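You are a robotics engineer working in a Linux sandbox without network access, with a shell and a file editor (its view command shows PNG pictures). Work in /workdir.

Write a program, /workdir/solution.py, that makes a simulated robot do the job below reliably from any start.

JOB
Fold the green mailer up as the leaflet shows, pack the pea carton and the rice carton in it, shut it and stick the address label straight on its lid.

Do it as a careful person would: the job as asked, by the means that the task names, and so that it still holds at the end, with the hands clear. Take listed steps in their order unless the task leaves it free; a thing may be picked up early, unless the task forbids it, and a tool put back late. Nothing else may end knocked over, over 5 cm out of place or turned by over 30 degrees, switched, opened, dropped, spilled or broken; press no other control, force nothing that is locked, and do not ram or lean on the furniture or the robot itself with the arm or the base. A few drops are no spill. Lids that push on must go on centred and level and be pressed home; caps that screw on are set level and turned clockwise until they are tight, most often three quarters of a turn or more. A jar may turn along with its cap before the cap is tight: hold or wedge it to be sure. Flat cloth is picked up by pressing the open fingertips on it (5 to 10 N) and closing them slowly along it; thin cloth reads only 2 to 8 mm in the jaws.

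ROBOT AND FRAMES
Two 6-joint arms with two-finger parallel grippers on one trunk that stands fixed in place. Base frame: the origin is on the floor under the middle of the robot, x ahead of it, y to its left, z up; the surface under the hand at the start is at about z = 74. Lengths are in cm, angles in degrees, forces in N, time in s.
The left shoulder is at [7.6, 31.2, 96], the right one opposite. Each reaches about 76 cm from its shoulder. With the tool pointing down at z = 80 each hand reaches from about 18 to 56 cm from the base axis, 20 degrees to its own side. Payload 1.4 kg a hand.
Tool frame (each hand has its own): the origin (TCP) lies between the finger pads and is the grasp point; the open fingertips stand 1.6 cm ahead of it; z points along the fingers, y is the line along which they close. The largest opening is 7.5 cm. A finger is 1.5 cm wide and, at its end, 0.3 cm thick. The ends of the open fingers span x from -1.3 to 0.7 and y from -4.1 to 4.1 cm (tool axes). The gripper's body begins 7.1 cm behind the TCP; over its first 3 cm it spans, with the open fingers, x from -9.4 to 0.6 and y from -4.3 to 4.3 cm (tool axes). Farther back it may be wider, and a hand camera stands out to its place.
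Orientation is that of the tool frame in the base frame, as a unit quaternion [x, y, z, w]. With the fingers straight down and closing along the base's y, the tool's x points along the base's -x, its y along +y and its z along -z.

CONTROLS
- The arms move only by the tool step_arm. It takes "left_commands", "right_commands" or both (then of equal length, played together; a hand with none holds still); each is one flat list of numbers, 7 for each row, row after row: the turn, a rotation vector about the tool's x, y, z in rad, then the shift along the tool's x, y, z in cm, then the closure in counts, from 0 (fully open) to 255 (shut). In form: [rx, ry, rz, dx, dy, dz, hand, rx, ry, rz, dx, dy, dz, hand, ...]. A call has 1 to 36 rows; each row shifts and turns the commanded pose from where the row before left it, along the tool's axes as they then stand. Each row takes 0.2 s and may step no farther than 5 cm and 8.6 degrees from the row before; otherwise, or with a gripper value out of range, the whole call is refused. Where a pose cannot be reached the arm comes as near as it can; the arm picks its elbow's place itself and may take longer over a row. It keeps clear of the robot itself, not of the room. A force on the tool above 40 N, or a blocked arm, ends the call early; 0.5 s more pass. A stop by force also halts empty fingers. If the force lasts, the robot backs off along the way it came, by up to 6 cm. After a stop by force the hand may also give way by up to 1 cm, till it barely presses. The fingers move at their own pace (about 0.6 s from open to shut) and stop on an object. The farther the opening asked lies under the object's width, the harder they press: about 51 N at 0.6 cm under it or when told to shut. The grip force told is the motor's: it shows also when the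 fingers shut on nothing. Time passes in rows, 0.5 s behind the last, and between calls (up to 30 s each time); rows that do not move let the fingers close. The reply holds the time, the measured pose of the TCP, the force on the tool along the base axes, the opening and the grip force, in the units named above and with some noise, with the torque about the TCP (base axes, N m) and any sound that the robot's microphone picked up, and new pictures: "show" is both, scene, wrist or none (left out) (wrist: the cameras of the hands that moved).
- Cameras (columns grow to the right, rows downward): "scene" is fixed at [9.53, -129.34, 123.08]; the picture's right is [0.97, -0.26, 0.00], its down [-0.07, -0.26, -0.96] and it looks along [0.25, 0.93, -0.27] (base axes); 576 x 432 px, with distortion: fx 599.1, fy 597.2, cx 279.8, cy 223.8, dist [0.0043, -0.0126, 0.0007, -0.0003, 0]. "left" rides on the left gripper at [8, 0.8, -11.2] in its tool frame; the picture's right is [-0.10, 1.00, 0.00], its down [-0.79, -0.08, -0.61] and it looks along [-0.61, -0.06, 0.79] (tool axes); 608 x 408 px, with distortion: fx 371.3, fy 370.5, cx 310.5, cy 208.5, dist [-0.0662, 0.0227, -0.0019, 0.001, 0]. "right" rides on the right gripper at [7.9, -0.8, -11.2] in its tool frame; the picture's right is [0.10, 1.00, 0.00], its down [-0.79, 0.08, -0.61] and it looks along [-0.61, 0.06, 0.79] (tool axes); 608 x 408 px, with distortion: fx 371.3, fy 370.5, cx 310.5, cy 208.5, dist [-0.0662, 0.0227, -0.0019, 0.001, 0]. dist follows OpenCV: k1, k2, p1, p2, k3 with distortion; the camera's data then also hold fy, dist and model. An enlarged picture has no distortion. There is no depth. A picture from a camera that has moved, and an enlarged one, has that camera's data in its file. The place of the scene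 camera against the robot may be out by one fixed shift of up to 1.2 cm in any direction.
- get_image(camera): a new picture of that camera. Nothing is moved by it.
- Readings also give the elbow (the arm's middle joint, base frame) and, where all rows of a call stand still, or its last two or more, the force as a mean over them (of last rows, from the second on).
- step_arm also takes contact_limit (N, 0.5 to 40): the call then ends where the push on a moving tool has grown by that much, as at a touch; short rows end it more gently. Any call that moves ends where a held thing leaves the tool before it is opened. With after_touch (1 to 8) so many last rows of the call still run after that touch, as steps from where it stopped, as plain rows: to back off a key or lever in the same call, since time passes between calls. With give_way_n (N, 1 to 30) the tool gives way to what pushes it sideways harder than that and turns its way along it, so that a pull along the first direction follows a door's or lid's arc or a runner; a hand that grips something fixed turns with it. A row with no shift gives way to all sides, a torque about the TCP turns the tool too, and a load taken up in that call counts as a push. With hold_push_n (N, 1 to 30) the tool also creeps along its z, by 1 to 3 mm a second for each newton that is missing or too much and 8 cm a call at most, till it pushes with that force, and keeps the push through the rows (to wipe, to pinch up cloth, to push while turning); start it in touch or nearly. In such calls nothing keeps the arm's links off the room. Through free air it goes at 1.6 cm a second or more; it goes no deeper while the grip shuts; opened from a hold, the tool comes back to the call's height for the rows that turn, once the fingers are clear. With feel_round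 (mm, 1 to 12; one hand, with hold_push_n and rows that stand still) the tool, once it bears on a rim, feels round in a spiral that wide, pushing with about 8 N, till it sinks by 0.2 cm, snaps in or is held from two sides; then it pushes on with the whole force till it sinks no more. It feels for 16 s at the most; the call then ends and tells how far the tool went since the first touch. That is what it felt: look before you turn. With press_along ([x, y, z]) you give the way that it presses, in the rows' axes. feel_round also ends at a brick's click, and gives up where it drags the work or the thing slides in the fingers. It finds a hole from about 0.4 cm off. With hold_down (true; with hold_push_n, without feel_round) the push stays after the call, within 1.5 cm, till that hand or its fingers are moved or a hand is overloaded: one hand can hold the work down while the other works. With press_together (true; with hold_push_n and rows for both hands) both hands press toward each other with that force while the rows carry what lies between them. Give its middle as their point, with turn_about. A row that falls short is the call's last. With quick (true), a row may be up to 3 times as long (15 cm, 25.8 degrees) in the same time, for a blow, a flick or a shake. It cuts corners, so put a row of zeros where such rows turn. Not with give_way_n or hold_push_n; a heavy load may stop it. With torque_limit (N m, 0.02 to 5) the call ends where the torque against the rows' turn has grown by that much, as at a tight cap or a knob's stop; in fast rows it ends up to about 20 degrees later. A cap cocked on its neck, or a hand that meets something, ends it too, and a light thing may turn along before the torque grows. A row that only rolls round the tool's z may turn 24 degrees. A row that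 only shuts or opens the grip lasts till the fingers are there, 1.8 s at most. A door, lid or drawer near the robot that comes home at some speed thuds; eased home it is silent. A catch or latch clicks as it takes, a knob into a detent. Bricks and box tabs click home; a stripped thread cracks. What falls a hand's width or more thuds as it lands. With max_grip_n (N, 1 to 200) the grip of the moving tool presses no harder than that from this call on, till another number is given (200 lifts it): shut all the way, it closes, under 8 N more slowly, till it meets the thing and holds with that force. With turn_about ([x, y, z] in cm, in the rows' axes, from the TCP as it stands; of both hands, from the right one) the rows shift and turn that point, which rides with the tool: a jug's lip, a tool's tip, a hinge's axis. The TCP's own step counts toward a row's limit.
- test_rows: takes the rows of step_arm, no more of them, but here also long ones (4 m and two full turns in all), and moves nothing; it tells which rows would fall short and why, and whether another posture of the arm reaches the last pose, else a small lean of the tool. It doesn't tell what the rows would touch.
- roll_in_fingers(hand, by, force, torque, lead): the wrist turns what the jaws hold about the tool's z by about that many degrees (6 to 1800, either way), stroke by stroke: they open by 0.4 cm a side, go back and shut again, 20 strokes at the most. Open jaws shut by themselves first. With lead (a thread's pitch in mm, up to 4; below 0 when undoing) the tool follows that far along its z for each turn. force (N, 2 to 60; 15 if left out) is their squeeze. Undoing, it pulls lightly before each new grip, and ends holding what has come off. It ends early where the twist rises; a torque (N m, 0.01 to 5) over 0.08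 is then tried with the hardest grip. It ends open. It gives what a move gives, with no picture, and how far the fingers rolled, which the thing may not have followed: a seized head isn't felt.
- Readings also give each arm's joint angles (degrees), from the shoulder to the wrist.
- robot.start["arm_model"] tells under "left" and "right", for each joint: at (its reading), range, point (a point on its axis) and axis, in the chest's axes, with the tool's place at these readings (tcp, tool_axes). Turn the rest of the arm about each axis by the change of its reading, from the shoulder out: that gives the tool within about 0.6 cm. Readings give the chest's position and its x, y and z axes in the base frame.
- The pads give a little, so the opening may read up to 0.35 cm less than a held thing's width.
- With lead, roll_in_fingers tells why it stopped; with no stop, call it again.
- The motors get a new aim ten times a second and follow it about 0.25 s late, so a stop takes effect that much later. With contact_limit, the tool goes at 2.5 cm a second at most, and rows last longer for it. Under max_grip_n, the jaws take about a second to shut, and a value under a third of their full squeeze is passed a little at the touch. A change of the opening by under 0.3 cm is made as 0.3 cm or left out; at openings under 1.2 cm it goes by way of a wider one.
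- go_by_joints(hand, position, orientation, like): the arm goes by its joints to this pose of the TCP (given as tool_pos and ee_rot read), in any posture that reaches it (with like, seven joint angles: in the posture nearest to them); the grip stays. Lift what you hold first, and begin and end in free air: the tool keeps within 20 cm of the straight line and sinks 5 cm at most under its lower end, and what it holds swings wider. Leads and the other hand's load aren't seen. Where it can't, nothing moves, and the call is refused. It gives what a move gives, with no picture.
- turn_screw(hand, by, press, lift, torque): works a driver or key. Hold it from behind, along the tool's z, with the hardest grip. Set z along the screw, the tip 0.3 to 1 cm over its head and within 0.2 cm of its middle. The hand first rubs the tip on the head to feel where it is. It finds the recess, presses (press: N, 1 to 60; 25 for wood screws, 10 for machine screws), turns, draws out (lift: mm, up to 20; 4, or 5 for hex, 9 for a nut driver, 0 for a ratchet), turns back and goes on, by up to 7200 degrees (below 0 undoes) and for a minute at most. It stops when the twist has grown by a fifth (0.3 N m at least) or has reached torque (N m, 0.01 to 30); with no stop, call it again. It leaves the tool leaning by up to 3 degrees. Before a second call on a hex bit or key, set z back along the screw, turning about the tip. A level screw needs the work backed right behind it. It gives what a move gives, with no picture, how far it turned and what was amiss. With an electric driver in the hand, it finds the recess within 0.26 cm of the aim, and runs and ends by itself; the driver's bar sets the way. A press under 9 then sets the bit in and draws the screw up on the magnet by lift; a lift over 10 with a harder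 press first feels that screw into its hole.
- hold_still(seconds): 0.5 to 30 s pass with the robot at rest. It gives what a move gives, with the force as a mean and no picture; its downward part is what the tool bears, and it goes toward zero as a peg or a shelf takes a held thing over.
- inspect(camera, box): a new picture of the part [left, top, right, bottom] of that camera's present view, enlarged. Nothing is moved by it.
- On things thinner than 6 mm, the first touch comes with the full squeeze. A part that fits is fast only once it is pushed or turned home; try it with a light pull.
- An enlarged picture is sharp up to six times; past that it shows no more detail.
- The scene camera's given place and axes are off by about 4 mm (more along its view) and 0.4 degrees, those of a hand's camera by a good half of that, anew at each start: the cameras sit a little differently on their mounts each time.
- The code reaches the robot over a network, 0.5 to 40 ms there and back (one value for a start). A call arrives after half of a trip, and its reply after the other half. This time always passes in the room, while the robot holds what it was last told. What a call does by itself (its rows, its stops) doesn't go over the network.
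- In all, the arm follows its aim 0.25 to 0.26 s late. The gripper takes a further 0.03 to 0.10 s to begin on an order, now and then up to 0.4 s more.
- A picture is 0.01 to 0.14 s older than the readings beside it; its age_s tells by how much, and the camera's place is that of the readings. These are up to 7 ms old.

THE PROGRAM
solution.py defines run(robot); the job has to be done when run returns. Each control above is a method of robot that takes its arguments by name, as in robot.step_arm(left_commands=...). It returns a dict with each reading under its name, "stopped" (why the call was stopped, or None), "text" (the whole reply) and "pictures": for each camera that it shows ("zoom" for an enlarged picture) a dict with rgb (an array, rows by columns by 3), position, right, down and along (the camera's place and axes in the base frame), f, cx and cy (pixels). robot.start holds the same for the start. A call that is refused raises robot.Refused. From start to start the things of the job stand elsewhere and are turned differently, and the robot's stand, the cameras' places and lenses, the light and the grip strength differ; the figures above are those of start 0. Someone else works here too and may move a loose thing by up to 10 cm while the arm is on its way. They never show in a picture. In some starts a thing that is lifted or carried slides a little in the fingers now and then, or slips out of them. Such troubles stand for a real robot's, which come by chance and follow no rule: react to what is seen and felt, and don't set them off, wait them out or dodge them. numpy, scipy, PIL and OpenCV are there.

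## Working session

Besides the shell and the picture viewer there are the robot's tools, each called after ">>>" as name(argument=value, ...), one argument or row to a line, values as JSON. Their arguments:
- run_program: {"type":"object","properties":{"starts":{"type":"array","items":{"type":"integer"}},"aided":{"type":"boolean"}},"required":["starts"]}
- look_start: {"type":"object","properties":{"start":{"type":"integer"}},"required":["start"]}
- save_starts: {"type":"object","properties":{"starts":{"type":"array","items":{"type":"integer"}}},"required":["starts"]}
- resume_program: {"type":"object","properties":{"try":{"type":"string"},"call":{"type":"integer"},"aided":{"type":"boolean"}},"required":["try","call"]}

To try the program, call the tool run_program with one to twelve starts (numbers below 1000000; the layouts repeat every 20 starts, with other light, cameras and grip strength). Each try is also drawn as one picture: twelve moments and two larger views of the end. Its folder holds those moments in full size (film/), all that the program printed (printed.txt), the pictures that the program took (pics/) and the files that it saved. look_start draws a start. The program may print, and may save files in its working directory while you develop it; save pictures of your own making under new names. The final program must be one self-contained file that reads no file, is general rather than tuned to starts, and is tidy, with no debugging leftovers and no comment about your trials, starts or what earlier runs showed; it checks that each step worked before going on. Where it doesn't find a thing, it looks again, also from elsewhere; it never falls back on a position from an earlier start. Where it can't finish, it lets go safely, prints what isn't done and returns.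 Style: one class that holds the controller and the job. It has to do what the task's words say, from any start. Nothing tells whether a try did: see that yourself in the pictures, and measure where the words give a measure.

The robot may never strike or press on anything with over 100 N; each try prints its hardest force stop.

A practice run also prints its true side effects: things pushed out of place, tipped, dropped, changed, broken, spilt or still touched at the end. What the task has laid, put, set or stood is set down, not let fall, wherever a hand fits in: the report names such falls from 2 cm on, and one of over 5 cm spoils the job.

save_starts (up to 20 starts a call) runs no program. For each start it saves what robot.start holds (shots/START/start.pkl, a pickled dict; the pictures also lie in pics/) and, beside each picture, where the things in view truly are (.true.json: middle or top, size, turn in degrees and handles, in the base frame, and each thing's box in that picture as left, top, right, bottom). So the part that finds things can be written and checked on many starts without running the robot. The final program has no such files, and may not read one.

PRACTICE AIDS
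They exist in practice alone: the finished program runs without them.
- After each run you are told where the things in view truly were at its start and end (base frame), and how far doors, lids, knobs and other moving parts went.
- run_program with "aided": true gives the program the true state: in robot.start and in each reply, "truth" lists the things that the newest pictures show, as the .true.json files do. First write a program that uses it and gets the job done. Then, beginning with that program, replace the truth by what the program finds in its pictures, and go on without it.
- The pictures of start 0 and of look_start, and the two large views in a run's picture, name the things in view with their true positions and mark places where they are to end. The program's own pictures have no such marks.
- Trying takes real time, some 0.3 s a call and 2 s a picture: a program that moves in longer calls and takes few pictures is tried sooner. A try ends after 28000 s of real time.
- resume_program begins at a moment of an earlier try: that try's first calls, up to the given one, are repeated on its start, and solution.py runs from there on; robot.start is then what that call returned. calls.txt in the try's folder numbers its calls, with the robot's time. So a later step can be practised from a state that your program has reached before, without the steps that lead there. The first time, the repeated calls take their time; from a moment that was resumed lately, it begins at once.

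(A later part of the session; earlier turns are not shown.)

```bash
cd /workdir; cat src/d_fold.py
```

```text
    # ------------------------------------------------------------------ getting ready

    def survey(self):
        """Calibrate arms and cameras on the flat blank, and find the table's edge and the other things."""
        views = [self.view(camera, self.robot.start['pictures'][camera]) for camera in SLOT]
        self.mailer = self.locate(views, self.mailer, 24, 180)
        self.resync()
        seen = 0
        for point, axes in (((-6, -16, 21), lean(0, 0, 0)), ((1, -17, 17), lean(28, 12, -50)),
                            ((-3, -17, 14), lean(8, 20, -10)), ((-2, -16, 15), lean(22, 0, 50)),
                            ((1, -19, 13), lean(0, 22, 95)), ((-7, -19, 21), lean(0, 0, 90))):
            self.set_frame(dict(x=np.clip(self.mailer['x'], 38, 44), y=np.clip(self.mailer['y'], -8, 8), yaw=0))
            self.both([via(point, axes, 7.5), via(point, axes, 7.5, rows=2)])
            views = [self.view(camera) for camera in SLOT]
            seen += self.see_mailer(views, {}, learn=True) or self.see_mailer(views, {}, 24, 180, learn=True)
        if seen < 3:
            raise RuntimeError('the blank is not to be seen')
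        self.edge = self.find_table_edge([self.view(hand) for hand in HANDS])
        for kind in ('pea', 'rice', 'label'):
            self.find(kind)

    def work_place(self):
        """Where the blank has to lie: in reach, between the two boards, with room for a finger in front."""
        pea, rice, label = (self.found[kind] for kind in ('pea', 'rice', 'label'))

        def half_width(yaw):
            return (BOARD[0] * abs(sind(yaw)) + BOARD[1] * abs(cosd(yaw))) / 2

        row = np.degrees(np.arctan2(pea['y'] - rice['y'], pea['x'] - rice['x']))
        left = (pea['y'] + rice['y']) / 2 - half_width(row) - 24
        right = label['y'] + 10.15 * sind(label['yaw']) + half_width(label['yaw']) + 24
        y = np.clip(0, right, left) if right < left else (right + left) / 2
        return max(38.5, self.edge + (14.7 if self.edge < 28.6 else 9)), y

    def drag(self, x, y, push=13.0):
        """Press on both ends of the blank and slide it to (x, y), square to the robot."""
        start, yaw = vec(self.mailer['x'], self.mailer['y'], TABLE), self.mailer['yaw']
        end_yaw = yaw - np.clip(1.08 * yaw, -65, 65)
        self.set_frame(dict(x=0, y=0, yaw=0))
        begin, shift, axes = {}, {}, {}
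        for hand, side in zip(HANDS, (1, -1)):
            spot = vec(side * np.clip(yaw / 6, -3.5, 3.5), side * 18.3, 0.3)
            begin[hand] = start + rz(yaw) @ spot
            shift[hand] = vec(x, y, TABLE) + rz(end_yaw) @ spot - begin[hand]
            tilt = vec(3 - np.clip(3 * (29 - begin[hand][0]), 0, 18), 4)
            for point in (begin[hand], begin[hand] + shift[hand]):
                way = (self.local(hand, point) - self.local(hand, self.chain[hand]['points'][0]))[:2]
                tilt += way / np.linalg.norm(way) * np.clip(2.2 * (np.linalg.norm(way) - 47), 0, 45) / 2
            axes[hand] = lean(*tilt, 90)

        def at(hand, point, up=0.0, rows=1, force=(0, 0, 0)):
            return via(self.local(hand, point) + (0, 0, up), axes[hand], rows=rows,
                       force=self.local(hand, self.origin + force))

        def tips():
            return {hand: vec(*self.local(hand, self.origin + self.tip(hand))[:2], TABLE + 0.3) for hand in HANDS}

        down = vec(0, 0, -push)
        self.move(**{hand: [at(hand, begin[hand], 15), at(hand, begin[hand], 2)] for hand in HANDS})
        self.move(**{hand: [at(hand, begin[hand], rows=3), at(hand, begin[hand], rows=4, force=down)]
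                     for hand in HANDS})
        goal = {hand: tip + shift[hand] for hand, tip in tips().items()}
        friction = dict.fromkeys(HANDS, 0.5)
        for _ in range(45):
            now = tips()
            middle, span, wanted = sum(now.values()) / 2, now['left'] - now['right'], goal['left'] - goal['right']
            angle = np.arctan2(np.cross(span, wanted)[2], span @ wanted)
            way = {hand: sum(goal.values()) / 2 - middle + angle * np.cross((0, 0, 1), now[hand] - middle)
                   for hand in HANDS}
            length = {hand: np.linalg.norm(way[hand]) + 1e-6 for hand in HANDS}
            far = max(length.values())
            if far < 0.9:
                break
            part = min(1, 2 / far)
            self.move(**{hand: [at(hand, now[hand] + part * way[hand], rows=3, force=down + friction[hand] * push
                                   * way[hand] / max(length[hand], far / 2))] for hand in HANDS})
            for hand, tip in tips().items():
                missing = 0.6 * part * length[hand] + 0.2 - (tip - now[hand]) @ way[hand] / length[hand]
                friction[hand] = np.clip(friction[hand] + 0.06 * missing, 0.3, 0.9)
        self.move(**{hand: [at(hand, tip, rows=3, force=down), at(hand, tip, rows=2), at(hand, tip, 4, rows=2),
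                            at(hand, tip, 14)] for hand, tip in tips().items()})
        self.mailer.update(x=x, y=y, yaw=end_yaw)

    def place_blank(self, attempt):
        x, y = self.work_place()
        self.loose = {}

        def placed(slack):
            return (abs(self.mailer['x'] - x) < slack and abs(self.mailer['y'] - y) < 1.5 * slack
                    and abs(self.mailer['yaw']) < 3 * slack)

        self.look()
        if not placed(1.1):
            self.drag(x, y)
            self.look()
        return placed(1.2 + 0.3 * attempt)

    def keep_placed(self):
        """Slide the blank back where it has strayed far. Its sides must still lie flat."""
        x, y = self.work_place()
        if (not x - 2.5 < self.mailer['x'] < max(x, 41) + 2.2 or abs(self.mailer['y'] - y) > 4
                or abs(self.mailer['yaw']) > 7):
            self.drag(x, y)
            self.look()

    # ------------------------------------------------------------------ front and back wall

    def lift_front_edge(self, arc):
        """With the back wall held down, push on the blank's front edge and lift it by friction."""
        def push(angle, force, lift):
            return force * vec(cosd(angle), 0.25, -sind(angle)) + lift * vec(sind(angle), 0, cosd(angle))

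        for forward, inward, force in ((3, 0, 6), (3, -4, 7), (0, 0, 8), (4, 4, 7), (6, -2, 6), (-2, -7, 8)):
            def raised(angle, rows):
                return via(arc(angle), lean(forward - 0.5 * angle, inward, 90), 7, 1, rows, push(angle, force, 2))

            axes = lean(forward, inward, 90)
            self.move([via(arc(0) + (-1.55, 0, 1.2), axes, 7, 1), via(arc(0) - (1.15, 0, 0), axes, 7, 1, 3, (0, 0, -3)),
                       via(arc(0), axes, 7, 1, 4, (force + 2, 0.25 * force, -3)),
                       via(arc(0), axes, 7, 1, 2, (force, 0.25 * force, -1))])
            start = self.tip()[0]
            holds = start < -10.2
            for angles, rows, limit in (((4, 9, 14), 4, 1.6), ((21, 27, 33), 3, 4.2)):
                if holds:
                    self.move([raised(angle, rows) for angle in angles])
                    holds = self.tip()[0] - start < limit
            if holds:
                self.move([via(arc(22), lean(-7, inward, 90), 7, 1, 2, push(20, 3, 0)),
                           via(arc(13), lean(0, inward, 90), 7, 1, 2), via(arc(12, 19.5), lean(10, inward, 90), 7, 1, 2)])
                return True
            self.move([via(self.tip() + (0, 0, 1), axes, 7, 1), via(arc(0) + (-1.55, 0, 4), axes, 7, 1)])
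            self.glance()
        return False

    def raise_front(self, attempt):
        """Tip the base up about the back crease, pinch the front wall and fold it as the base comes down."""
        self.loose = {'back': (0, 50), 'front': (0, 90)}
        if self.mailer.get('front', 0) > 40:
            return True
        self.keep_placed()
        self.use('right' if self.mailer['y'] > 1 else 'left')
        overhangs = self.mailer['x'] - self.edge < 11.5
        # The blank is drawn back while its lid rises, so that the flap clears whatever stands behind it.
        pull = np.clip(self.mailer['x'] - self.edge - 14.7, 0, 4.5)

        def arc(angle, radius=17.6, v=-5.7):
            return vec(6.15 - radius * cosd(angle), v, radius * sind(angle))

        def scoop(angle, depth, width=6.0, rows=2):
            point = arc(angle, v=-6.5) + depth * vec(cosd(angle + 8), 0, -sind(angle + 8)) - (0.1, 0, 0.1)
            return via(point, lean(np.interp(angle, (10, 35, 76), (25, 34, 6)), 45, 90), width, 1, rows,
                       (2 * sind(angle), 0, 2 * cosd(angle)))

        def wall(base, angle, push, width=0.0, rows=2, back=0.0):
            axes = lean(90 - angle, 45, 90)
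            point = arc(base, 12.3, -6.5) + vec(-2.7 * cosd(angle), 0, 0.15 + 2.7 * sind(angle)) - back * axes[:, 2]
            point[0] -= pull * np.interp(base, (0, 28, 47, 48), (0, 1, 1, 0))
            return via(point, axes, width, rows=rows, force=(0, 0, -push))

        holding = lean(2 + 2 * max(0, self.mailer['x'] - 41), 32, 70)
        self.move([via((-13, -10.5, 12), lean(3, 0, 90), 7, 1), via((-13, -5.7, 2.5), lean(3, 0, 90), 7, 1)],
                  [via((10.3, -12.5, 14), holding), via((10.3, -4.5, 7), holding)])
        self.press(self.other, (10.3, -4.5, 0.3), holding, 17, 5)
        if not overhangs and self.mailer.get('back', 0) < 20 and not self.lift_front_edge(arc):
            self.retreat()
            return False
        z, axes = -0.9 if overhangs else 0.9, lean(25, 45, 90)
        self.move([via((-12.7, -7.5, 7), lean(15, 30, 90), 6, 1), via((-12.7, -6.5, z), axes, 6, 1),
                   via((-10.2, -6.5, z), axes, 6, 1, 3)]
                  + [scoop(*step) for step in ((15, 1.8), (25, 2.2), (36, 2.6), (48, 2.7), (62, 2.7))])
        self.move([scoop(62, 2.7, 0, 5), scoop(62, 2.7, 0), scoop(76, 2.7, 0, 4)])
        if self.width() > 0.1:
            self.wait(8)
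            self.move([wall(60, 72, 0), wall(48, 60, 0)])
            self.move(other=self.rise(self.other, 7) + [ASIDE])
            self.move([wall(*step) for step in ((46, 60, 1), (38, 60, 3), (28, 65, 4), (17, 70, 4), (7, 75, 4),
                                                (0, 80, 5), (0, 90, 5), (0, 100, 4), (0, 112, 4), (0, 100, 3), (0, 80, 1))]
                      + [wall(0, 75, 1, 4, 4), wall(0, 75, 0, 4, back=8)])
            self.mailer.update(front=62, back=36)
        else:
            self.retreat()
        self.look()
        return self.mailer['front'] > 40

    def feel_height(self, hand, point, axes):
        """Touch the base at a point; give how much higher than the card the fingertip then reads."""
        self.press(hand, point, axes, 9)
        return self.tip(hand)[2] - point[2]

    def flatten(self, hand, sign, v, angle, top, axes, height, beside=lambda angle: {}):
        """Push the front (sign -1) or back (+1) wall over the base, from angle until it is folded by top."""
        force, before = 5.0, angle - 12
        for _ in range(20):
            point = vec(sign * (6.15 + 4.3 * cosd(angle) + 0.3 * sind(angle)), v,
                        0.15 + 4.3 * sind(angle) - 0.25 * cosd(angle) + height)
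            way = min(before + (18 if sign > 0 else 4), 162)
            self.move(**{hand: [via(point, axes, rows=3, force=force * vec(-sign * sind(way), 0, cosd(way)))]},
                      **beside(angle))
            u, _, z = self.tip(hand) * (-sign, 1, 1) + (6.15, 0, -height - 0.15)
            reached = 180 - np.degrees(np.arctan2(z, u) - np.arcsin(0.36 / max(np.hypot(z, u), 0.4)))
            if reached > top - 1 or np.hypot(z, u) < 2.5:
                break
            force = min(force + np.clip(0.3 * (before + 7 - reached), 0, 1.5), 20)
            angle, before = min(reached + 11, top), reached

    def fold_front(self, attempt):
        """Fold the front wall far past upright, so that it springs back to upright."""
        def axes(angle):
            return lean(np.interp(angle, (35, 70, 140), (16, 22, 15)), 36, 90)

        def push(angle, force, radius=4.3):
            point = vec(-6.15 - radius * cosd(angle) - 0.4 * sind(angle), -3.5,
                        0.15 + radius * sind(angle) - 0.2 * cosd(angle) + height * np.clip((angle - 90) / 40, 0, 1))
            return via(point, axes(angle), rows=2, force=force * vec(sind(angle), 0, cosd(angle)))

        ears = [hand + ' front ear' for hand in HANDS]
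        self.loose = {'front': (40, 120), 'back': (0, 50), **dict.fromkeys(ears, (-60, 0))}
        self.keep_placed()
        holding = lean(4, 36, 80)
        self.move([via((-2.2, -8, 11), axes(150))], [via((3, -12.5, 14), holding)])
        self.press(self.other, (3, -4.5, 0.3), holding, 15)
        height = self.feel_height(self.work, vec(-2.2, -3.5, 0.3), axes(150))
        self.move([via((-2.2, -3.5, 1), axes(150), rows=2), via((-3, -3.5, 8), axes(120)), push(60, 0, 9),
                   push(35, 0, 7), push(40, 0)])
        self.move([push(60, 0.5), push(75, 2), push(90, 3.5)],
                  [via((3, -4.5, 0.3), holding, force=(-back, 0, -15)) for back in (1, 2, 3)])
        self.flatten(self.work, -1, -3.5, 102, 158 + 3 * attempt, axes(150), height)
        self.wait(10)
        self.move([push(140, 4), push(120, 2), push(100, 0.5), push(80, 0), push(80, 0, 10)])
        self.move(other=self.rise(self.other))
        self.look(front=90, **dict.fromkeys(ears, -35))
        return self.mailer['front'] > 80

    def fold_back(self, attempt):
        """Pinch a lid wing, swing the lid forward with it and fold the back wall far past upright."""
        self.use('left')
        self.loose = {'back': (20, 110), 'front': (60, 110), 'left back ear': (-60, 0), 'right back ear': (-60, 0),
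                      'left wing': (0, 30)}
        self.keep_placed()
        start = min(self.mailer['back'] + 2, 88)
        radius, outward, inward = 12.5, 0.0, np.interp(self.mailer['x'], (40, 43), (70, 80))

        def wing(angle, width=0.0, ahead=0.0, down=0.0, out=0.0, over=0.0, rows=2):
            along, normal = vec(cosd(angle), 0, sind(angle)), vec(-sind(angle), 0, cosd(angle))
            bent = turn(along, -np.interp(angle, (40, 60, 85, 110, 148), (42, 25, 3, 0, -12)))
            point = vec(6.15, outward - 9.3 - out, 0.15) + radius * along + bent @ vec(0, -1.3, 0) + over * normal
            return via(point, bent @ lean(angle - 90, inward, 90), width, rows=rows, force=ahead * normal - down * along)

        holding, pressing = lean(14, 28, 80), lean(5, 28, 90)
        self.move([wing(start, 7.5, out=9, over=9), wing(start, 7.5, out=6, over=-0.8)], [via((-0.5, -8, 14), holding)])
        height = self.feel_height(self.other, vec(2.4, -5, 0.3), pressing)
        self.move(other=[via((2.4, -5, 0.3), pressing, rows=2), via((2.4, -5, 2), pressing)])
        self.press(self.other, (-0.5, -4, 0.3), holding, 12, 3)
        self.move([wing(start, 7.5, over=-0.8, rows=4), wing(start + 3, rows=5), wing(start + 3, rows=3)])
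        if self.width() > 0.1:
            self.move([wing(angle, 0, np.interp(angle, (42, 65), (0, 2.3)), 2, rows=3)
                       for angle in (50, 60, 70, 80, 88) if angle > start + 3] + [wing(88, 0, 2.3, 7)])
            radius, outward = self.tip()[2] - 0.15, self.tip()[1] + 10.6
            self.move([wing(88, 0, 2.3, 8)])
            self.move(other=self.rise(self.other, 6) + [via((-3.5, -20, 13), holding), via((-3.5, -28, 18), holding)])
            self.move([wing(angle, 0, 2.6, np.interp(angle, (90, 120, 147), (8, 7, 4)), rows=2 + (angle > 120))
                       for angle in (100, 110, 120, 128, 135, 142)])
            self.move(other=[via(point, pressing) for point in ((2.5, -14, 15), (2.5, -5, 8), (2.8, -5, 4.2))])
            self.flatten(self.other, 1, -5, 145, 156 + 3 * attempt, pressing, height,
                         lambda angle: {self.work: [wing(max(angle, 142), 0, 2, 3, rows=3)]})
            self.wait(10)
            self.move([wing(142, 0, 2.7, 4, rows=3)], [via((2.8, -5, 3.5), pressing, rows=3)]
                      + [via(point, pressing) for point in ((2.5, -5, 8), (2.5, -16, 15), (-2, -26, 18))])
            self.move([wing(angle, 0, force, 3, rows=4) for angle, force in ((135, 1.8), (120, 1.2), (105, 0.6), (92, 0))]
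                      + [wing(92, 6, rows=4), wing(92, 6, out=8)])
            self.mailer.update({'back': 90, 'left back ear': -30, 'right back ear': -30})
        else:
            self.retreat()
        self.look()
        return self.mailer['back'] > 80

    # ------------------------------------------------------------------ ears and side walls

    def hold_base(self, force, work):
        """The other hand holds the base down while the working hand starts on its way."""
        holding = lean(14, 28, 80)
        self.move(work, [via((-2.5, -17, 15), holding), via((-0.5, -8, 14), holding)])
        self.press(self.other, (-0.5, -4.2, 0.3), holding, force)

    def fold_ears(self, hand, attempt):
        """Sweep both ears of one side far in, so that they spring back to square."""
        self.use(hand)
        ears, top = [hand + ' front ear', hand + ' back ear'], 150 + 4 * attempt
        self.loose = {**dict.fromkeys(ears, (-40, 110)), 'back': (60, 100), 'front': (60, 100)}
        self.keep_placed()

        def axes(sign, angle):
            if sign > 0:
                return lean(*[np.interp(angle, (35, 70, 100, 140), values)
                              for values in ((0, 20, 36, 40), (48, 48, 36, 32), (0, -20, -52, -72))])
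            return lean(*[np.interp(angle, (0, 70, 120, 150), values)
                          for values in ((12, 24, 12, -4), (18, 30, 32, 30), (-76, -70, -76, -78))])

        def ear(sign, angle, z=None, force=1.2, radius=None):
            # On the back ear the finger sinks as it goes, so that its friction keeps the back wall upright.
            z = z or np.interp(angle, (20, 150), (3.1 if sign > 0 else 1.6, 1.6))
            radius = radius or np.interp(angle, (0, 120), (3.2, 4.5))
            point = (sign * (6.4 - radius * sind(angle) + 0.9 * cosd(angle)),
                     -10 - radius * cosd(angle) - 0.9 * sind(angle), z)
            return via(point, axes(sign, angle), rows=2, force=force * vec(-sign * cosd(angle), sind(angle), 0))

        self.hold_base(13, [via((-3, -19, 14), lean(14, 35, 40)), via((6, -24, 12), axes(1, 0))])
        self.move([via((12.3, -20, 5), axes(1, 0)), via((12.3, -12.7, 3.1), axes(1, 0))]
                  + [ear(1, angle) for angle in np.linspace(0, top, 8)])
        self.wait(8)
        self.move([ear(1, 120, 1.6, 0), ear(1, 95, 1.6, 0), ear(1, 70, 3, 0), ear(1, 60, 8, 0, 8)]
                  + [via(point, axes(-1, 0)) for point in ((-9, -19, 9), (-12.3, -13, 7), (-12.3, -12.7, 1.6))]
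                  + [ear(-1, angle) for angle in np.linspace(0, top, 8)])
        self.wait(8)
        self.move([ear(-1, 120, force=0), ear(-1, 100, 2.5, 0), ear(-1, 80, 5, 0, 4), ear(-1, 70, 10, 0, 7)])
        self.move(self.rise(self.work), self.rise(self.other))
        self.look(**dict.fromkeys(ears, 85))
        return all(self.mailer[name] > 45 for name in ears)

    def raise_side(self):
        """Lift a side's edge by friction, pinch its inner wall and pull the outer wall up with it."""
        def along(angle):
            return vec(0, -cosd(angle), sind(angle))

        def normal(angle):
            return vec(0, sind(angle), cosd(angle))

        def at(outer, inner, radius):
            return vec(-1, -10.3, 0.15) + 5.5 * along(outer) + radius * along(outer + inner)

        def pinch(outer, inner, width=0.0, radius=2.9, rows=2, finger=0, force=0.0):
            return via(at(outer, inner, radius), rx(90 - outer - inner) @ lean(31), width, finger, rows,
                       force * normal(outer))

        creased = False
        for inward, forward, force in ((8, 15, 7), (4, 10, 7), (11, 14, 8), (1, 6, 8), (7, 19, 9), (-2, 10, 9)):
            def axes(angle):
                return rx(inward - 0.14 * angle) @ lean(np.interp(angle, (0, 70), (forward, 31)))

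            def lifted(angle, rows):
                return via(at(min(angle / 4, 5), angle, 5.7) - (0, 0, 0.15), axes(angle), 5, -1, rows,
                           3 * normal(angle) - force * along(angle))

            self.move([via((-1, -22.9, 1.5), axes(0), 5, -1), via((-1, -22.6, 0), axes(0), 5, -1, 3, (0, 0, -3)),
                       via((-1, -21.5, 0), axes(0), 5, -1, 4, (0, force + 1, -3)),
                       via((-1, -21.5, 0), axes(0), 5, -1, 2, (0, force, -1))])
            start = self.tip()[1]
            self.move([lifted(angle, 3) for angle in (8, 18, 30)])
            if not creased:
                # A first, short lift leaves the edge off the table, where the next one meets it with the whole pad.
                creased = bool(self.tip()[1] - start < 1.9)
                self.move([lifted(30, 5)] * creased + [via(self.tip() + (0, -creased, 1), axes(20), 5, -1, 2),
                                                       via((-1, -23.5, 5), axes(0), 5, -1)])
                if not creased:
                    self.glance()
                continue
            self.move([lifted(angle, 2) for angle in (45, 60, 75, 82)]
                      + [via(at(0, 70, 5.9), axes(70), 5, -1, 2, -2 * along(70)),
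                         via(at(0, 45, 7.2), rx(5) @ lean(28), 5, -1, 2), via(at(0, 20, 6.5), rx(25) @ lean(25), 5, -1),
                         via(at(0, 20, 3.4), rx(30) @ lean(28), 5, -1, 3)])
            self.move([pinch(0, 58, rows=5, finger=-1), pinch(0, 60, rows=3)])
            if self.width() > 0.1:
                self.move([pinch(*step, force=2) for step in ((12, 58), (25, 52), (45, 42), (65, 30), (86, 15))])
                self.wait(2)
                self.move([pinch(70, 15), pinch(58, 20, 4, rows=4), pinch(58, 20, 4, 8)])
                return True
            self.move([pinch(0, 60, 5, 8)])
            self.glance()
        return False

    def square_front(self):
        """Nudge the front wall in until it stands upright."""
        pushing = lean(25, 15, 90)
        self.move([via(point, pushing) for point in ((-6, -16, 13), (-9, -7, 9), (-8.7, -5, 3.2))]
                  + [via((-6.8, -5, 3.2), pushing, rows=3), via((-6.5, -5, 3.2), pushing, rows=4, force=(4.5, 0, -0.5)),
                     via((-6.5, -5, 3.2), pushing, rows=3, force=(4.5, 0, -0.5)),
                     via((-8.7, -5, 3.2), pushing, rows=3), via((-9, -8, 9), pushing)])

    def square_back(self):
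        """Stand the back wall upright by the lid's wing, and bend that wing out of the side's way."""
        pinching = lean(-2, 62, 90)
        bending, wing = rz(24) @ pinching, 6.3 + 12.3 * cosd(min(self.mailer['back'], 90))
        self.move([via((-2, -19, 14), lean(10, 45, 90), 6), via((wing, -16, 14), pinching, 6.5),
                   via((wing, -10.4, 12.3), pinching, 6.5), via((6, -10.4, 12.3), pinching, 0.9, rows=5),
                   via((6.2, -10.6, 12.3), bending, 0.5, rows=4), via((6.2, -10.6, 12.3), bending, 0.5, rows=4),
                   via((6.4, -10.6, 12.3), bending, 5, rows=3), via((7.5, -17, 15), rz(10) @ pinching, 5),
                   via((0, -22, 15), lean(8, 25, 40), 5)])

    def roll_side(self):
        """One finger stands the outer wall up, the other rolls the inner wall over and down against it."""
        def inner(v, z, inward, width, force=0.0):
            return via((-1, v, z), rx(inward) @ lean(30), width, 1, 2, (0, force, 0))

        def outer(angle, inward, width, radius, force, down=0.0, rows=2):
            normal = vec(0, sind(angle), cosd(angle))
            point = vec(-1, -10.3, 0) + radius * vec(0, -cosd(angle), sind(angle)) - 0.3 * normal
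            return via(point, rx(inward) @ lean(30), width, -1, rows, force * normal - (0, 0, down))

        self.move([inner(-19.5, 12, 25, 2), inner(-19.3, 7.2, 35, 2), inner(-14.5, 7.2, 48, 4, 1),
                   inner(-11.5, 7.2, 52, 6, 2), outer(42, 52, 6, 3.7, 3), outer(62, 52, 5.8, 3.5, 4),
                   outer(76, 50, 5.4, 3.2, 4), outer(88, 46, 5, 3.1, 4, 1)]
                  + [outer(88, *step, 3, 3, 3) for step in ((33, 4.4, 3), (16, 3.9, 3), (0, 3.2, 3))])
        if self.tip()[2] < 4.4 and self.width() < 3.7:
            self.move([outer(90, 0, 2.2, 3.4, 2)] + [via((-1, -10, 3.7), lean(30), rows=rows) for rows in (4, 3)])
        return 0.5 < self.width() < 1.6

    def lock_side(self):
        """Tilt the shut jaws on the rolled wall: that shears its inner layer down until the tabs click home."""
        def tilted(angle, width=0.0, rows=3, push=0.0):
            return via(vec(-1, -10.45, 5.6) + rx(-angle) @ vec(0, 0.45, -1.9), rx(-angle) @ lean(30), width, rows=rows,
                       force=push * vec(0, -0.6, -1))

        self.move(other=self.rise(self.other, 10) + [via((-2.5, -17, 15), lean(14, 28, 80))])
        self.heard = ''
        for angle in (26, 30, 32):
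            self.move([tilted(12, push=3), tilted(angle, rows=6, push=7), tilted(angle, push=7)])
            self.move([tilted(angle - 3, 2.5, 1, 5), tilted(angle - 10, 2.5), tilted(0, 2.5)])
            if 'click' in self.heard:
                break
            self.move([tilted(0, rows=4), tilted(0)])
        return 'click' in self.heard

    def fold_side(self, hand, attempt):
        self.use(hand)
        wall, top, inner = (hand + name for name in (' wall', ' top', ' inner'))
        self.loose = {wall: (0, 90), top: (0, 90), inner: (0, 100)}

        def locked():
            return self.mailer.get(wall, 0) > 78 and self.mailer[top] + self.mailer[inner] > 150

        if locked():
            return True
        if self.mailer.get(wall, 0) < 25 and self.mailer.get(self.other + ' wall', 0) < 25:
            self.keep_placed()
        self.hold_base(16, [via((-1, -23, 15), rx(2) @ lean(8), 5, -1)])
        latched = False
        if self.mailer.get(wall, 0) > 25 or self.raise_side():
            if self.mailer.get(self.other + ' inner', 0) < 80:
                self.square_front()
            self.square_back()
            latched = self.roll_side() and self.lock_side()
            self.move([via((-1, -10.6, z), lean(30), 7, rows=4) for z in (4, 10)])
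            self.mailer.update({wall: 90, top: 83, inner: 96} if latched else {wall: 45, top: 50, inner: 30})
        self.move(self.rise(self.work), self.rise(self.other))
        if latched:
            self.mailer.update({'front': 90, 'back': 90, hand + ' front ear': 90, hand + ' back ear': 90})
        self.look()
        return locked() or latched and self.mailer[wall] > 78
```

```bash
cd /workdir; cat src/e_pack.py; cat src/z_run.py
```

```text
    # ------------------------------------------------------------------ packing

    def carton_grip(self, carton):
        """Set the frame under a carton, facing the way that the left hand takes it best; give the hand's axes."""
        choices = []
        for yaw in (carton['yaw'], carton['yaw'] + 180):
            self.set_frame(dict(carton, yaw=yaw), carton['z'] - CARTON[2] / 2)
            for roll in (0, 4, -4, 8, -8, 12, -12, 16, -16):
                axes = rx(roll) @ lean(30)
                misses = [self.shortfall('left', via(point, axes, tip=0)) for point in ((-1, 0, 2), (-2, 0, 10))]
                outward = max(0, carton['y'] - 12 * sind(yaw) - 52)
                choices.append((30 * misses[0][0] + 8 * misses[1][0] + abs(roll) + 2 * abs(misses[0][1][5]) + outward,
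                                yaw, roll))
        _, yaw, roll = min(choices)
        self.set_frame(dict(carton, yaw=yaw), carton['z'] - CARTON[2] / 2)
        return rx(roll) @ lean(30)

    def pick_carton(self, kind):
        """Take a carton across its width and lift it; give its state as it lay, or None."""
        carton = self.find(kind)
        axes = self.carton_grip(carton)
        self.move([via((-3, 0, 15), axes, 7.5, tip=0), via((-1.5, 0, 7), axes, 7.5, rows=4, tip=0)])
        seen = self.see_thing([self.view('left')], kind, carton)
        if not seen or np.hypot(seen['x'] - carton['x'], seen['y'] - carton['y']) > 2.5:
            self.move([via((-3, 0, 15), axes, 7.5, tip=0)])
            return None
        heading = np.degrees(np.arctan2(self.axes[1, 0], self.axes[0, 0]))
        self.set_frame(dict(seen, yaw=heading + (seen['yaw'] - heading + 90) % 180 - 90), seen['z'] - CARTON[2] / 2)
        self.move([via((-1, 0, 5.5), axes, 7.5, tip=0), via((-1, 0, 2), axes, 7.5, rows=4, tip=0)])
        self.move([via((-1, 0, 2), axes, rows=6, tip=0)], grip=25)
        if abs(self.width() - CARTON[1]) > 0.6:
            self.move([via((-1, 0, 2), axes, 7.5, rows=4, tip=0), via((-3, 0, 15), axes, 7.5, tip=0)], grip=200)
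            return None
        self.carrying = kind
        self.move([via((-1, 0, 5), axes, rows=3, tip=0), via((-2, 0, 10.5), axes, tip=0)])
        return seen

    def carton_in_hand(self, kind):
        """How far along the fingers' plane the carried carton lies from where it was taken: shift and pitch."""
        middle = self.origin + self.axes @ MIRROR @ (self.tip() + (1, 0, -0.6))
        guess = dict(x=middle[0], y=middle[1], z=middle[2] - TABLE, yaw=self.mailer['yaw'])
        state, doubt, agreeing = self.fit([self.view(camera) for camera in SLOT], kind, guess,
                                          dict(x=1, y=0.4, z=0.8, yaw=3, pitch=10, roll=5))
        if agreeing < 25 or doubt['pitch'] > 3 or doubt['x'] > 0.4:
            return np.zeros(3), 0.0
        shift = self.axes.T @ (vec(state['x'], state['y'], TABLE + state['z']) - middle)
        return np.clip(shift, -2, 2) * (1, 0, 1), np.clip(state['pitch'], -15, 15)

    def is_packed(self, kind):
        """Whether the carton's top shows inside the mailer."""
        patch = np.array([[(u, v, 3.1) for u in np.arange(-3, 3.1)] for v in np.arange(-8, 8.1, 0.5)])
        for hand in HANDS:
            view = self.view(hand)
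            coloured = self.sample(self.colours(view, kind)[1], self.project(view, patch @ self.axes.T + self.origin))
            if (coloured > 0).sum() > 30:
                return True
        return False

    def pack(self, kind, v, attempt):
        self.use('left')
        self.loose = {}
        if attempt and self.is_packed(kind):
            return True
        self.move([via((-3, -26, 19), lean(10, 0, 30), 7.5)], [ASIDE])
        if self.pick_carton(kind):
            self.set_frame(self.mailer)
            self.move([via((-2.5, -16, 11.5), lean(30), force=(0, 0, 1), tip=0),
                       via((-1.2, v, 10.5), lean(30), rows=3, force=(0, 0, 1), tip=0)])
            if abs(self.width() - CARTON[1]) < 0.6:
                shift, pitch = self.carton_in_hand(kind)
                axes, offset = lean(30 + pitch), ry(-pitch) @ (vec(-1, 0, 0.6) - shift)

                def over(u, z, width=0.0, rows=3, force=0.0):
                    return via(vec(u, v, z) + offset, axes, width, rows=rows, force=(0, 0, force), tip=0)

                self.move([over(0, 7.7, force=1), over(0, 2.6, rows=5, force=1), over(0.4, 1.7, force=-2),
                           over(0.4, 1.7, rows=2, force=-2)])
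                self.carrying = None
                self.move([over(0.4, 1.8, 6.5, 4), over(-0.5, 8.5, 6.5)], grip=200)
        self.carrying = None
        self.move(self.rise(self.work, 17, width=7.5), grip=200)
        self.look()
        return self.is_packed(kind)

    # ------------------------------------------------------------------ shutting

    @staticmethod
    def on_lid(opening, along, ahead, v):
        """A point so far along the lid and so far before its inside, with the lid open by an angle."""
        return vec(6.15 - along * cosd(opening) - ahead * sind(opening), v,
                   5.5 + along * sind(opening) - ahead * cosd(opening))

    def crease_wings(self, attempt):
        """Pinch both wings of the upright lid and turn them forward."""
        def wing(angle, width=0.0, back=0.0, rows=2, down=0.0):
            axes = rz(-angle) @ lean(0, 48, 90)
            point = self.on_lid(90, 7, 2 * sind(angle), -9.3 - 2 * cosd(angle)) - back * axes[:, 2]
            return via(point, axes, width, rows=rows, force=(0, 0, -down))

        wings = [hand + ' wing' for hand in HANDS]
        self.loose = dict.fromkeys(wings, (0, 80))
        start = max(0.0, min(self.mailer.get(name, 0) for name in wings))
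        self.both([wing(start, 5, 9), wing(start, 5, 4), wing(start, 5, rows=3), wing(start, rows=4), wing(start)])
        self.both([wing(angle, down=2) for angle in np.linspace(start, 70, 5)[1:]])
        for first, second in (HANDS, HANDS[::-1]):
            self.move(**{first: [wing(85, down=2), wing(102, down=2), wing(102, down=2, rows=10), wing(85), wing(68)],
                         second: [wing(68, down=2)]})
        self.both([wing(60), wing(60, 4, rows=3), wing(60, 4, 6)])
        self.look(**dict.fromkeys(wings, 54))
        return all(self.mailer[name] > 30 for name in wings)

    def hold_carton(self, work):
        """The other hand holds the packed box down by a carton while the working hand starts on its way."""
        holding = lean(18, 24, 80)
        self.move(work, [via((-5, -15, 16), holding), via((-3, -6.2, 13), holding)])
        self.press(self.other, (-2, -3.4, 3.1), holding, 14, 5)

    def fold_wing(self, hand, attempt):
        """Squeeze a wing nearly flat against the lid, so that it springs back to square."""
        self.use(hand)
        self.loose = {hand + ' wing': (40, 110)}

        def wing(angle, gap, force=0.0, radius=(2.6, 2.0, 3.0)[attempt % 3], out=0.0, rows=3):
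            ahead = radius * sind(angle) - 0.15 * cosd(angle)
            point = self.on_lid(90, 7.2, ahead, -9.3 - radius * cosd(angle) - 0.15 * sind(angle) - out)
            return via(point, lean(0, 60, 90), ahead + 0.15 + gap, 1, rows, (0, force * sind(angle), 0))

        self.hold_carton([via((0, -24, 17), lean(5, 45, 90), 4)])
        self.move([wing(48, 1.3, out=8, rows=2), wing(48, 1.6, out=1.7, rows=2), wing(55, 1.6, rows=2),
                   wing(75, 1.5, 3.5), wing(95, 1.3, 6.5), wing(115, 0.8, 7), wing(135, 0.3, 7, 2.9),
                   wing(150, 0, 6, 3.2), wing(160, 0, 6, 3.2)], grip=20)
        squeezed = 0.7 < self.width() < 2.4
        self.wait(2)
        self.move([wing(140, 0.3, 3, 3.2), wing(115, 0.7, 2, 3.2), wing(95, 1.9, 0, 3.2),
                   wing(90, 1.9, 0, 3.2, 2.5, 2), wing(90, 1.9, 0, 3.2, 6, 2)], grip=200)
        self.move(other=self.rise(self.other))
        self.look(**{hand + ' wing': 90 if squeezed else 55})
        return self.mailer[hand + ' wing'] > 84

    def crease_flap(self, attempt):
        """Pinch the tuck flap from the side and fold it forward, leaning the lid back meanwhile."""
        self.use('right' if self.mailer['y'] < -4 else 'left')
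        self.loose = {'flap': (0, 80), 'lid': (-20, 20), 'left wing': (60, 100), 'right wing': (60, 100)}

        def flap(angle, opening=90.0, width=0.0, out=0.0, rows=2, inward=0.0, back=0.0):
            point = self.on_lid(opening, 12 + 2.8 * cosd(angle), 2.8 * sind(angle), -6.2 - out)
            force = inward * vec(cosd(opening), 0, -sind(opening)) + back * vec(sind(opening), 0, cosd(opening))
            return via(point, ry(opening - angle - 90) @ lean(0, 50, 90), width, rows=rows, force=force)

        start = max(0.0, self.mailer.get('flap', 0))
        self.hold_carton([via((2, -22, 21), lean(0, 45, 90), 5)])
        self.move([flap(start, width=5, out=10), flap(start, width=5, out=4), flap(start, width=5, rows=3),
                   flap(start, rows=4), flap(start)])
        pinched = self.width() > 0.1
        if pinched:
            self.move([flap(start + part * (108 - start), 90 + 30 * part, inward=2, back=5 * min(1, 0.3 + 2 * part))
                       for part in np.linspace(0.15, 1, 6)])
            self.wait(3)
            self.move([flap(88, 108, back=1.5), flap(68, 94), flap(54, 86)])
            start = 54
        self.move([flap(start, 88, 3, rows=4), flap(start, 88, 3, 6)])
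        self.move(other=self.rise(self.other))
        self.look(flap=start)
        return pinched

    def lift_lid(self):
        """Hook a lid that has sprung half open under its flap and lean it far back."""
        start = max(90 - self.mailer['lid'], 25)

        def under(opening, ahead=3.5):
            return via(self.on_lid(opening, 12, ahead, -3), lean(np.interp(opening, (40, 110), (68, 50)), 40, 90), rows=2)

        low = self.on_lid(start, 12, 4, -3)
        self.move([via((-10, -14, 19), lean(35, 40, 90)), via(low + (-8, -2, 2), lean(55, 55, 90)), under(start, 4)]
                  + [under(opening) for opening in np.linspace(start, 125, 7)[1:]], [ASIDE])
        self.wait(5)
        self.move([under(opening) for opening in (105, 85, 65, 50)]
                  + [via(self.on_lid(50, 12, 4, -3) + (-7, -5, 1), lean(55, 55, 90)), via((-10, -18, 19), lean(25, 30, 90))])
        self.look(lid=25)

    def shut_lid(self, attempt):
        """Astride the lid's ridge, bend the flap under and carry the lid down; the other hand presses it home."""
        def push(opening, inward, down):
            return inward * vec(cosd(opening), 0, -sind(opening)) - down * vec(sind(opening), 0, cosd(opening))

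        def ridge(opening, angle, width, inward=0.0, above=0.0):
            point = self.on_lid(opening, 12 + 3.3 * cosd(angle) + 0.15 * sind(angle) + above,
                                3.3 * sind(angle) - 0.15 * cosd(angle), -2)
            return via(point, lean(0, 36, 90), width, 1, 3, push(opening, inward, -0.05 * inward))

        def carried(angle, inward):
            return via(self.on_lid(angle, radius, 0, -2), lean(min(52 - angle, 36), 36, 90), width, rows=3,
                       force=push(angle, inward, np.interp(angle, (20, 50), (2, 1.2))))

        wings = {hand + ' wing': (50, 100) for hand in HANDS}
        self.loose = {'lid': (0, 90), 'flap': (40, 100), **wings}
        if self.mailer['lid'] > 85:
            return True
        if self.mailer['lid'] > 36:
            self.lift_lid()
        for hand in HANDS:
            if self.mailer['lid'] < 20 and self.mailer[hand + ' wing'] < 84:
                self.fold_wing(hand, attempt)
        self.use('right' if self.mailer['y'] < -4 else 'left')
        self.loose = {'lid': (0, 90), 'flap': (40, 100)}
        start = np.clip(90 - self.mailer['lid'], 50, 90)
        self.move([via((0, -14, 25), lean(5, 40, 90), 4), ridge(start, 55, 4, above=3.5), ridge(start, 55, 4),
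                   ridge(start, 75, 4, 3)]
                  + [ridge(start + part * (min(start, 56) - start), *step) for part, step in (
                      (0.1, (90, 4, 5)), (0.35, (96, 4, 5.5)), (0.7, (102, 3.9, 5.5)), (1, (108, 3.7, 5)))], [ASIDE])
        # The deeper the ridge sits in the jaws, the wider they stay for the flap to be bent by 120 degrees.
        place, axes = self.pose(self.work)
        u, _, z = self.local(self.work, place + 1.6 * axes[:, 2]) - self.on_lid(0, 0, 0, 0)
        radius, angle = np.hypot(u, z) - 0.1, np.degrees(np.arctan2(z, -u))
        width = np.clip(0.3 + 1.33 * (12 - radius), 2.2, 3.5)
        self.move([carried(angle, 4)] + [carried(step, 1.2) for step in np.linspace(angle, 6.5, 6)[1:]])
        pressing = lean(5, 36, 90)
        self.move(other=[via((-2, -13, 14), pressing), via((-2.5, -6.3, 10), pressing),
                         via((-2.5, -6.3, 7.5), pressing, rows=4, force=(0, 0, -2))])
        self.move(self.rise(self.work, 12, 3.5, width + 0.8) + [ASIDE])
        self.move(other=[via((-2.5, -6.3, LID_TOP), pressing, rows=rows, force=(0, 0, -15)) for rows in (6, 4)])
        self.move(other=self.rise(self.other))
        self.look(lid=90, flap=90)
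        if self.mailer['lid'] < 85:
            self.see_mailer([self.view(camera) for camera in SLOT], {**self.loose, **wings})
        return self.mailer['lid'] > 85

    # ------------------------------------------------------------------ label

    def label_grip(self, v):
        """The lean with which the hand gets at the label's loose end without meeting its own arm."""
        choices = []
        for forward in (45, 35, 25):
            for inward, yaw in ((27, -90), (18, -90), (9, -90), (0, -90), (40, 90), (55, 90), (70, 90)):
                axes, lower = lean(forward, inward, yaw), np.sign(yaw)
                way = [via((-5.5, v, 8), axes, 4, lower), via((-5.5, v, -2), axes, 4, lower),
                       via((-1, v, 1), turn(TWIST_AXIS, -17) @ axes), via((-2, v, 8), axes)]
                miss = max(weight * self.shortfall('right', point)[0] for weight, point in zip((0.3, 1, 1, 0.3), way))
                choices.append((10 * miss + 0.15 * (45 - forward) + 0.05 * abs(inward - 27), (forward, inward, yaw), way))
        choices.sort(key=lambda choice: choice[0])
        return next((grip for _, grip, way in choices if self.is_free('right', way)), choices[0][1])

    def peel_label(self, v):
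        """Pinch the label's loose end at v and twist it off the feeder.

        Gives the hand's inward lean and yaw and where the label's origin lies in the tool, or None.
        """
        label = self.find('label')
        self.set_frame(label, label['z'])
        forward, inward, yaw = self.label_grip(v)
        axes, back, lower = lean(forward, inward, yaw), vec(-sind(forward), 0, cosd(forward)), np.sign(yaw)
        low = -1.4 * cosd(forward) / sind(forward)
        width = min((1.4 - low) / sind(forward), 7.5)
        self.move([via((-5.5, v, 8), axes, width, lower), via((-5.5, v, 2), axes, width, lower, 4)])
        seen = self.see_thing([self.view('right')], 'label', label)
        if not seen or np.hypot(seen['x'] - label['x'], seen['y'] - label['y']) > 2:
            self.move([via((-5.5, v, 10), axes, width, lower)])
            return None
        self.set_frame(seen, seen['z'])
        self.move([via((-5, v, low), axes, width, lower, 2), via((-1.95, v, low), axes, width, lower, 3),
                   via((-1.75, v, 1), axes, width - 1, lower, 4), via(1.4 * back + (0, v, 0), axes, 0.6, rows=5),
                   via(1.2 * back + (0, v, 0), axes, 0.6, rows=2, force=-back)])
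        point = self.tip()
        self.move([via(point, axes, 0.6, rows=2), via(point, axes, rows=7)])
        point, (tcp, tool) = self.tip(), self.pose('right')
        for twist in (-11, -17, -24, 19):
            self.move([via(point + (0, 0, 0.3), turn(TWIST_AXIS, twist) @ axes, rows=5) for _ in range(2)]
                      + [via(point + (0, 0, 1.8), axes, rows=rows) for rows in (5, 2)])
            if self.tip()[2] - point[2] > 1.2:
                self.move([via(point + (-1, 0, 8), axes)])
                return inward, yaw, tool.T @ (self.origin - tcp)
            self.move([via(point, axes, rows=3)])
        self.move([via(point, axes, 2, rows=4), via(point + 5 * back, axes, 2, rows=3), via((-5.5, v, 10), axes, 2)])
        return None

    def label_in_hand(self, origin):
        """The state of the carried label, or None if it isn't there."""
        views, (tcp, tool) = [self.view(camera) for camera in SLOT], self.pose('right')
        x, y, z = tcp + tool @ origin - (0, 0, TABLE)
        state = max((dict(x=x, y=y, z=z, yaw=self.mailer['yaw'] + yaw, pitch=pitch, bend=-max(pitch - 30, 0))
                     for pitch in range(-30, 61, 10) for yaw in (-12, -6, 0, 6, 12)),
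                    key=lambda tried: self.cover(views, 'label', tried) @ (1, -1))
        state = self.fit(views, 'label', state, dict(x=0.8, y=0.8, z=0.6, yaw=8, pitch=12, roll=6, bend=10))[0]
        return state if self.cover(views[:1], 'label', state)[0] > 20 else None

    def stick_label(self, attempt):
        """Lay the label on the lid, far edge first, and press it on with the other hand."""
        self.use('right')
        self.loose = {'lid': (60, 90)}
        self.move([via((-3, -26, 19), lean(10, 0, 20), 7.5)], [ASIDE])
        v = (-2.2, -3.3)[attempt % 2]
        held = self.peel_label(v)
        self.set_frame(self.mailer)
        if not held:
            return False
        inward, yaw, origin = held
        hinge = vec(-1.4, -2, LID_TOP)
        forward = min(range(58, 35, -5), key=lambda angle: -0.05 * angle + sum(
            self.shortfall('right', via(hinge + (-1, v, z), lean(angle, inward, yaw)))[0] for z in (0.5, 8)))
        axes, back = lean(forward, inward, yaw), vec(-sind(forward), 0, cosd(forward))
        self.move([via(hinge + (-1, -12, 11), lean(45, inward, yaw)), via(hinge + (-1, v, 8), axes, rows=6)],
                  [via((1, -12, 25), lean(0, 27, 85), 7.5)])
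        label = self.label_in_hand(origin)
        if label is None:
            self.move([via(hinge + (-1, -14, 12), lean(30, inward, yaw))], [ASIDE])
            return False
        straighten = rx(-np.clip(label['roll'], -8, 8)) @ rz(self.mailer['yaw'] - label['yaw'])
        grip = straighten @ (self.tip() - self.local('right', vec(label['x'], label['y'], TABLE + label['z'])))
        axes = straighten @ axes

        def laid(angle, above=0.0, force=0.0):
            point = hinge + grip + vec(6.15 * (1 - cosd(angle)), 0, 6.15 * sind(angle) + above)
            return via(point, axes, rows=3, force=(0, 0, -force))

        def dab(u, v, axes):
            return [via((u, v, LID_TOP + up), axes, rows=rows, force=(0, 0, -force)) for up, rows, force in (
                (2, 1, 0), (0, 2, 0), (0, 3, 8), (0, 2, 8), (0, 2, 0), (2, 1, 0))]

        pitch, pressing = max(label['pitch'], 0), lean(0, 42, 90)
        self.move([laid(pitch, 1.5)] + [laid(angle, 0.1) for angle in np.linspace(pitch, 0, 4)] + [laid(0, force=1)],
                  [via((3, -8, 15), pressing)])
        self.move(other=dab(3.2, 2, pressing) + dab(0.6, -1.4, pressing))
        self.press(self.other, (0.8, 2, LID_TOP), pressing, 10, 2)
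        point = self.tip()
        self.move([via(point, axes, 1, rows=4), via(point + 4.5 * back, axes, 1, rows=5),
                   via((-10, -12, 15), lean(40, inward, yaw), 1), via((-6, -24, 18), lean(15, 16, 0), 7.5), ASIDE])
        self.move(other=self.rise(self.other, 8))
        for spots in (((3.2, -1.4), (3.2, 5.4), (0.2, 5.4)), ((-3, 5.4), (-3, 2), (-3, -1.4))):
            self.move(other=[point for spot in spots for point in dab(*spot, lean(8, 25, 90))])
        self.move(other=self.rise(self.other))
        self.look()
        x, y, _ = self.origin + self.axes @ hinge
        stuck = self.see_thing([self.view(hand) for hand in HANDS], 'label',
                               dict(x=x, y=y, z=LID_TOP, yaw=self.mailer['yaw']))
        if not stuck or abs(stuck['yaw'] - self.mailer['yaw']) > 10:
            print('The label may not lie straight on the lid.')
        return True

    # ------------------------------------------------------------------ the job

    def steps(self):
        """What isn't done if the step fails, the step with its arguments, and how often it is tried."""
        return [('the blank does not lie ready', self.place_blank, (), 5),
                ('the front wall is not raised', self.raise_front, (), 3),
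                ('the front wall does not stand', self.fold_front, (), 3),
                ('the back wall does not stand', self.fold_back, (), 3),
                ('the right ears are not folded in', self.fold_ears, ('right',), 3),
                ('the left ears are not folded in', self.fold_ears, ('left',), 3),
                ('the right side is not locked', self.fold_side, ('right',), 4),
                ('the left side is not locked', self.fold_side, ('left',), 4),
                ('the pea carton is not packed', self.pack, ('pea', 3.9), 5),
                ('the rice carton is not packed', self.pack, ('rice', -3.9), 5),
                ('the lid wings are not creased', self.crease_wings, (), 3),
                ('the right lid wing is not folded', self.fold_wing, ('right',), 3),
                ('the left lid wing is not folded', self.fold_wing, ('left',), 3),
                ('the tuck flap is not folded', self.crease_flap, (), 3),
                ('the lid is not shut', self.shut_lid, (), 3),
                ('the label is not stuck on', self.stick_label, (), 4)]

    def succeeds(self, step, arguments, attempt):
        """Try a step once; after a stop, get clear and see where the mailer is."""
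        try:
            return step(*arguments, attempt)
        except (RuntimeError, self.robot.Refused):
            self.retreat()
            self.look()
            return False

    def run(self):
        undone = 'the things of the job are not found'
        try:
            self.survey()
            for undone, step, arguments, tries in self.steps():
                if not any(self.succeeds(step, arguments, attempt) for attempt in range(tries)):
                    raise RuntimeError('the step failed each time')
        except (RuntimeError, self.robot.Refused) as reason:
            self.retreat()
            print(f'Not finished: {undone} ({reason}); the steps after that are not done.')


def run(robot):
    MailerJob(robot).run()
```

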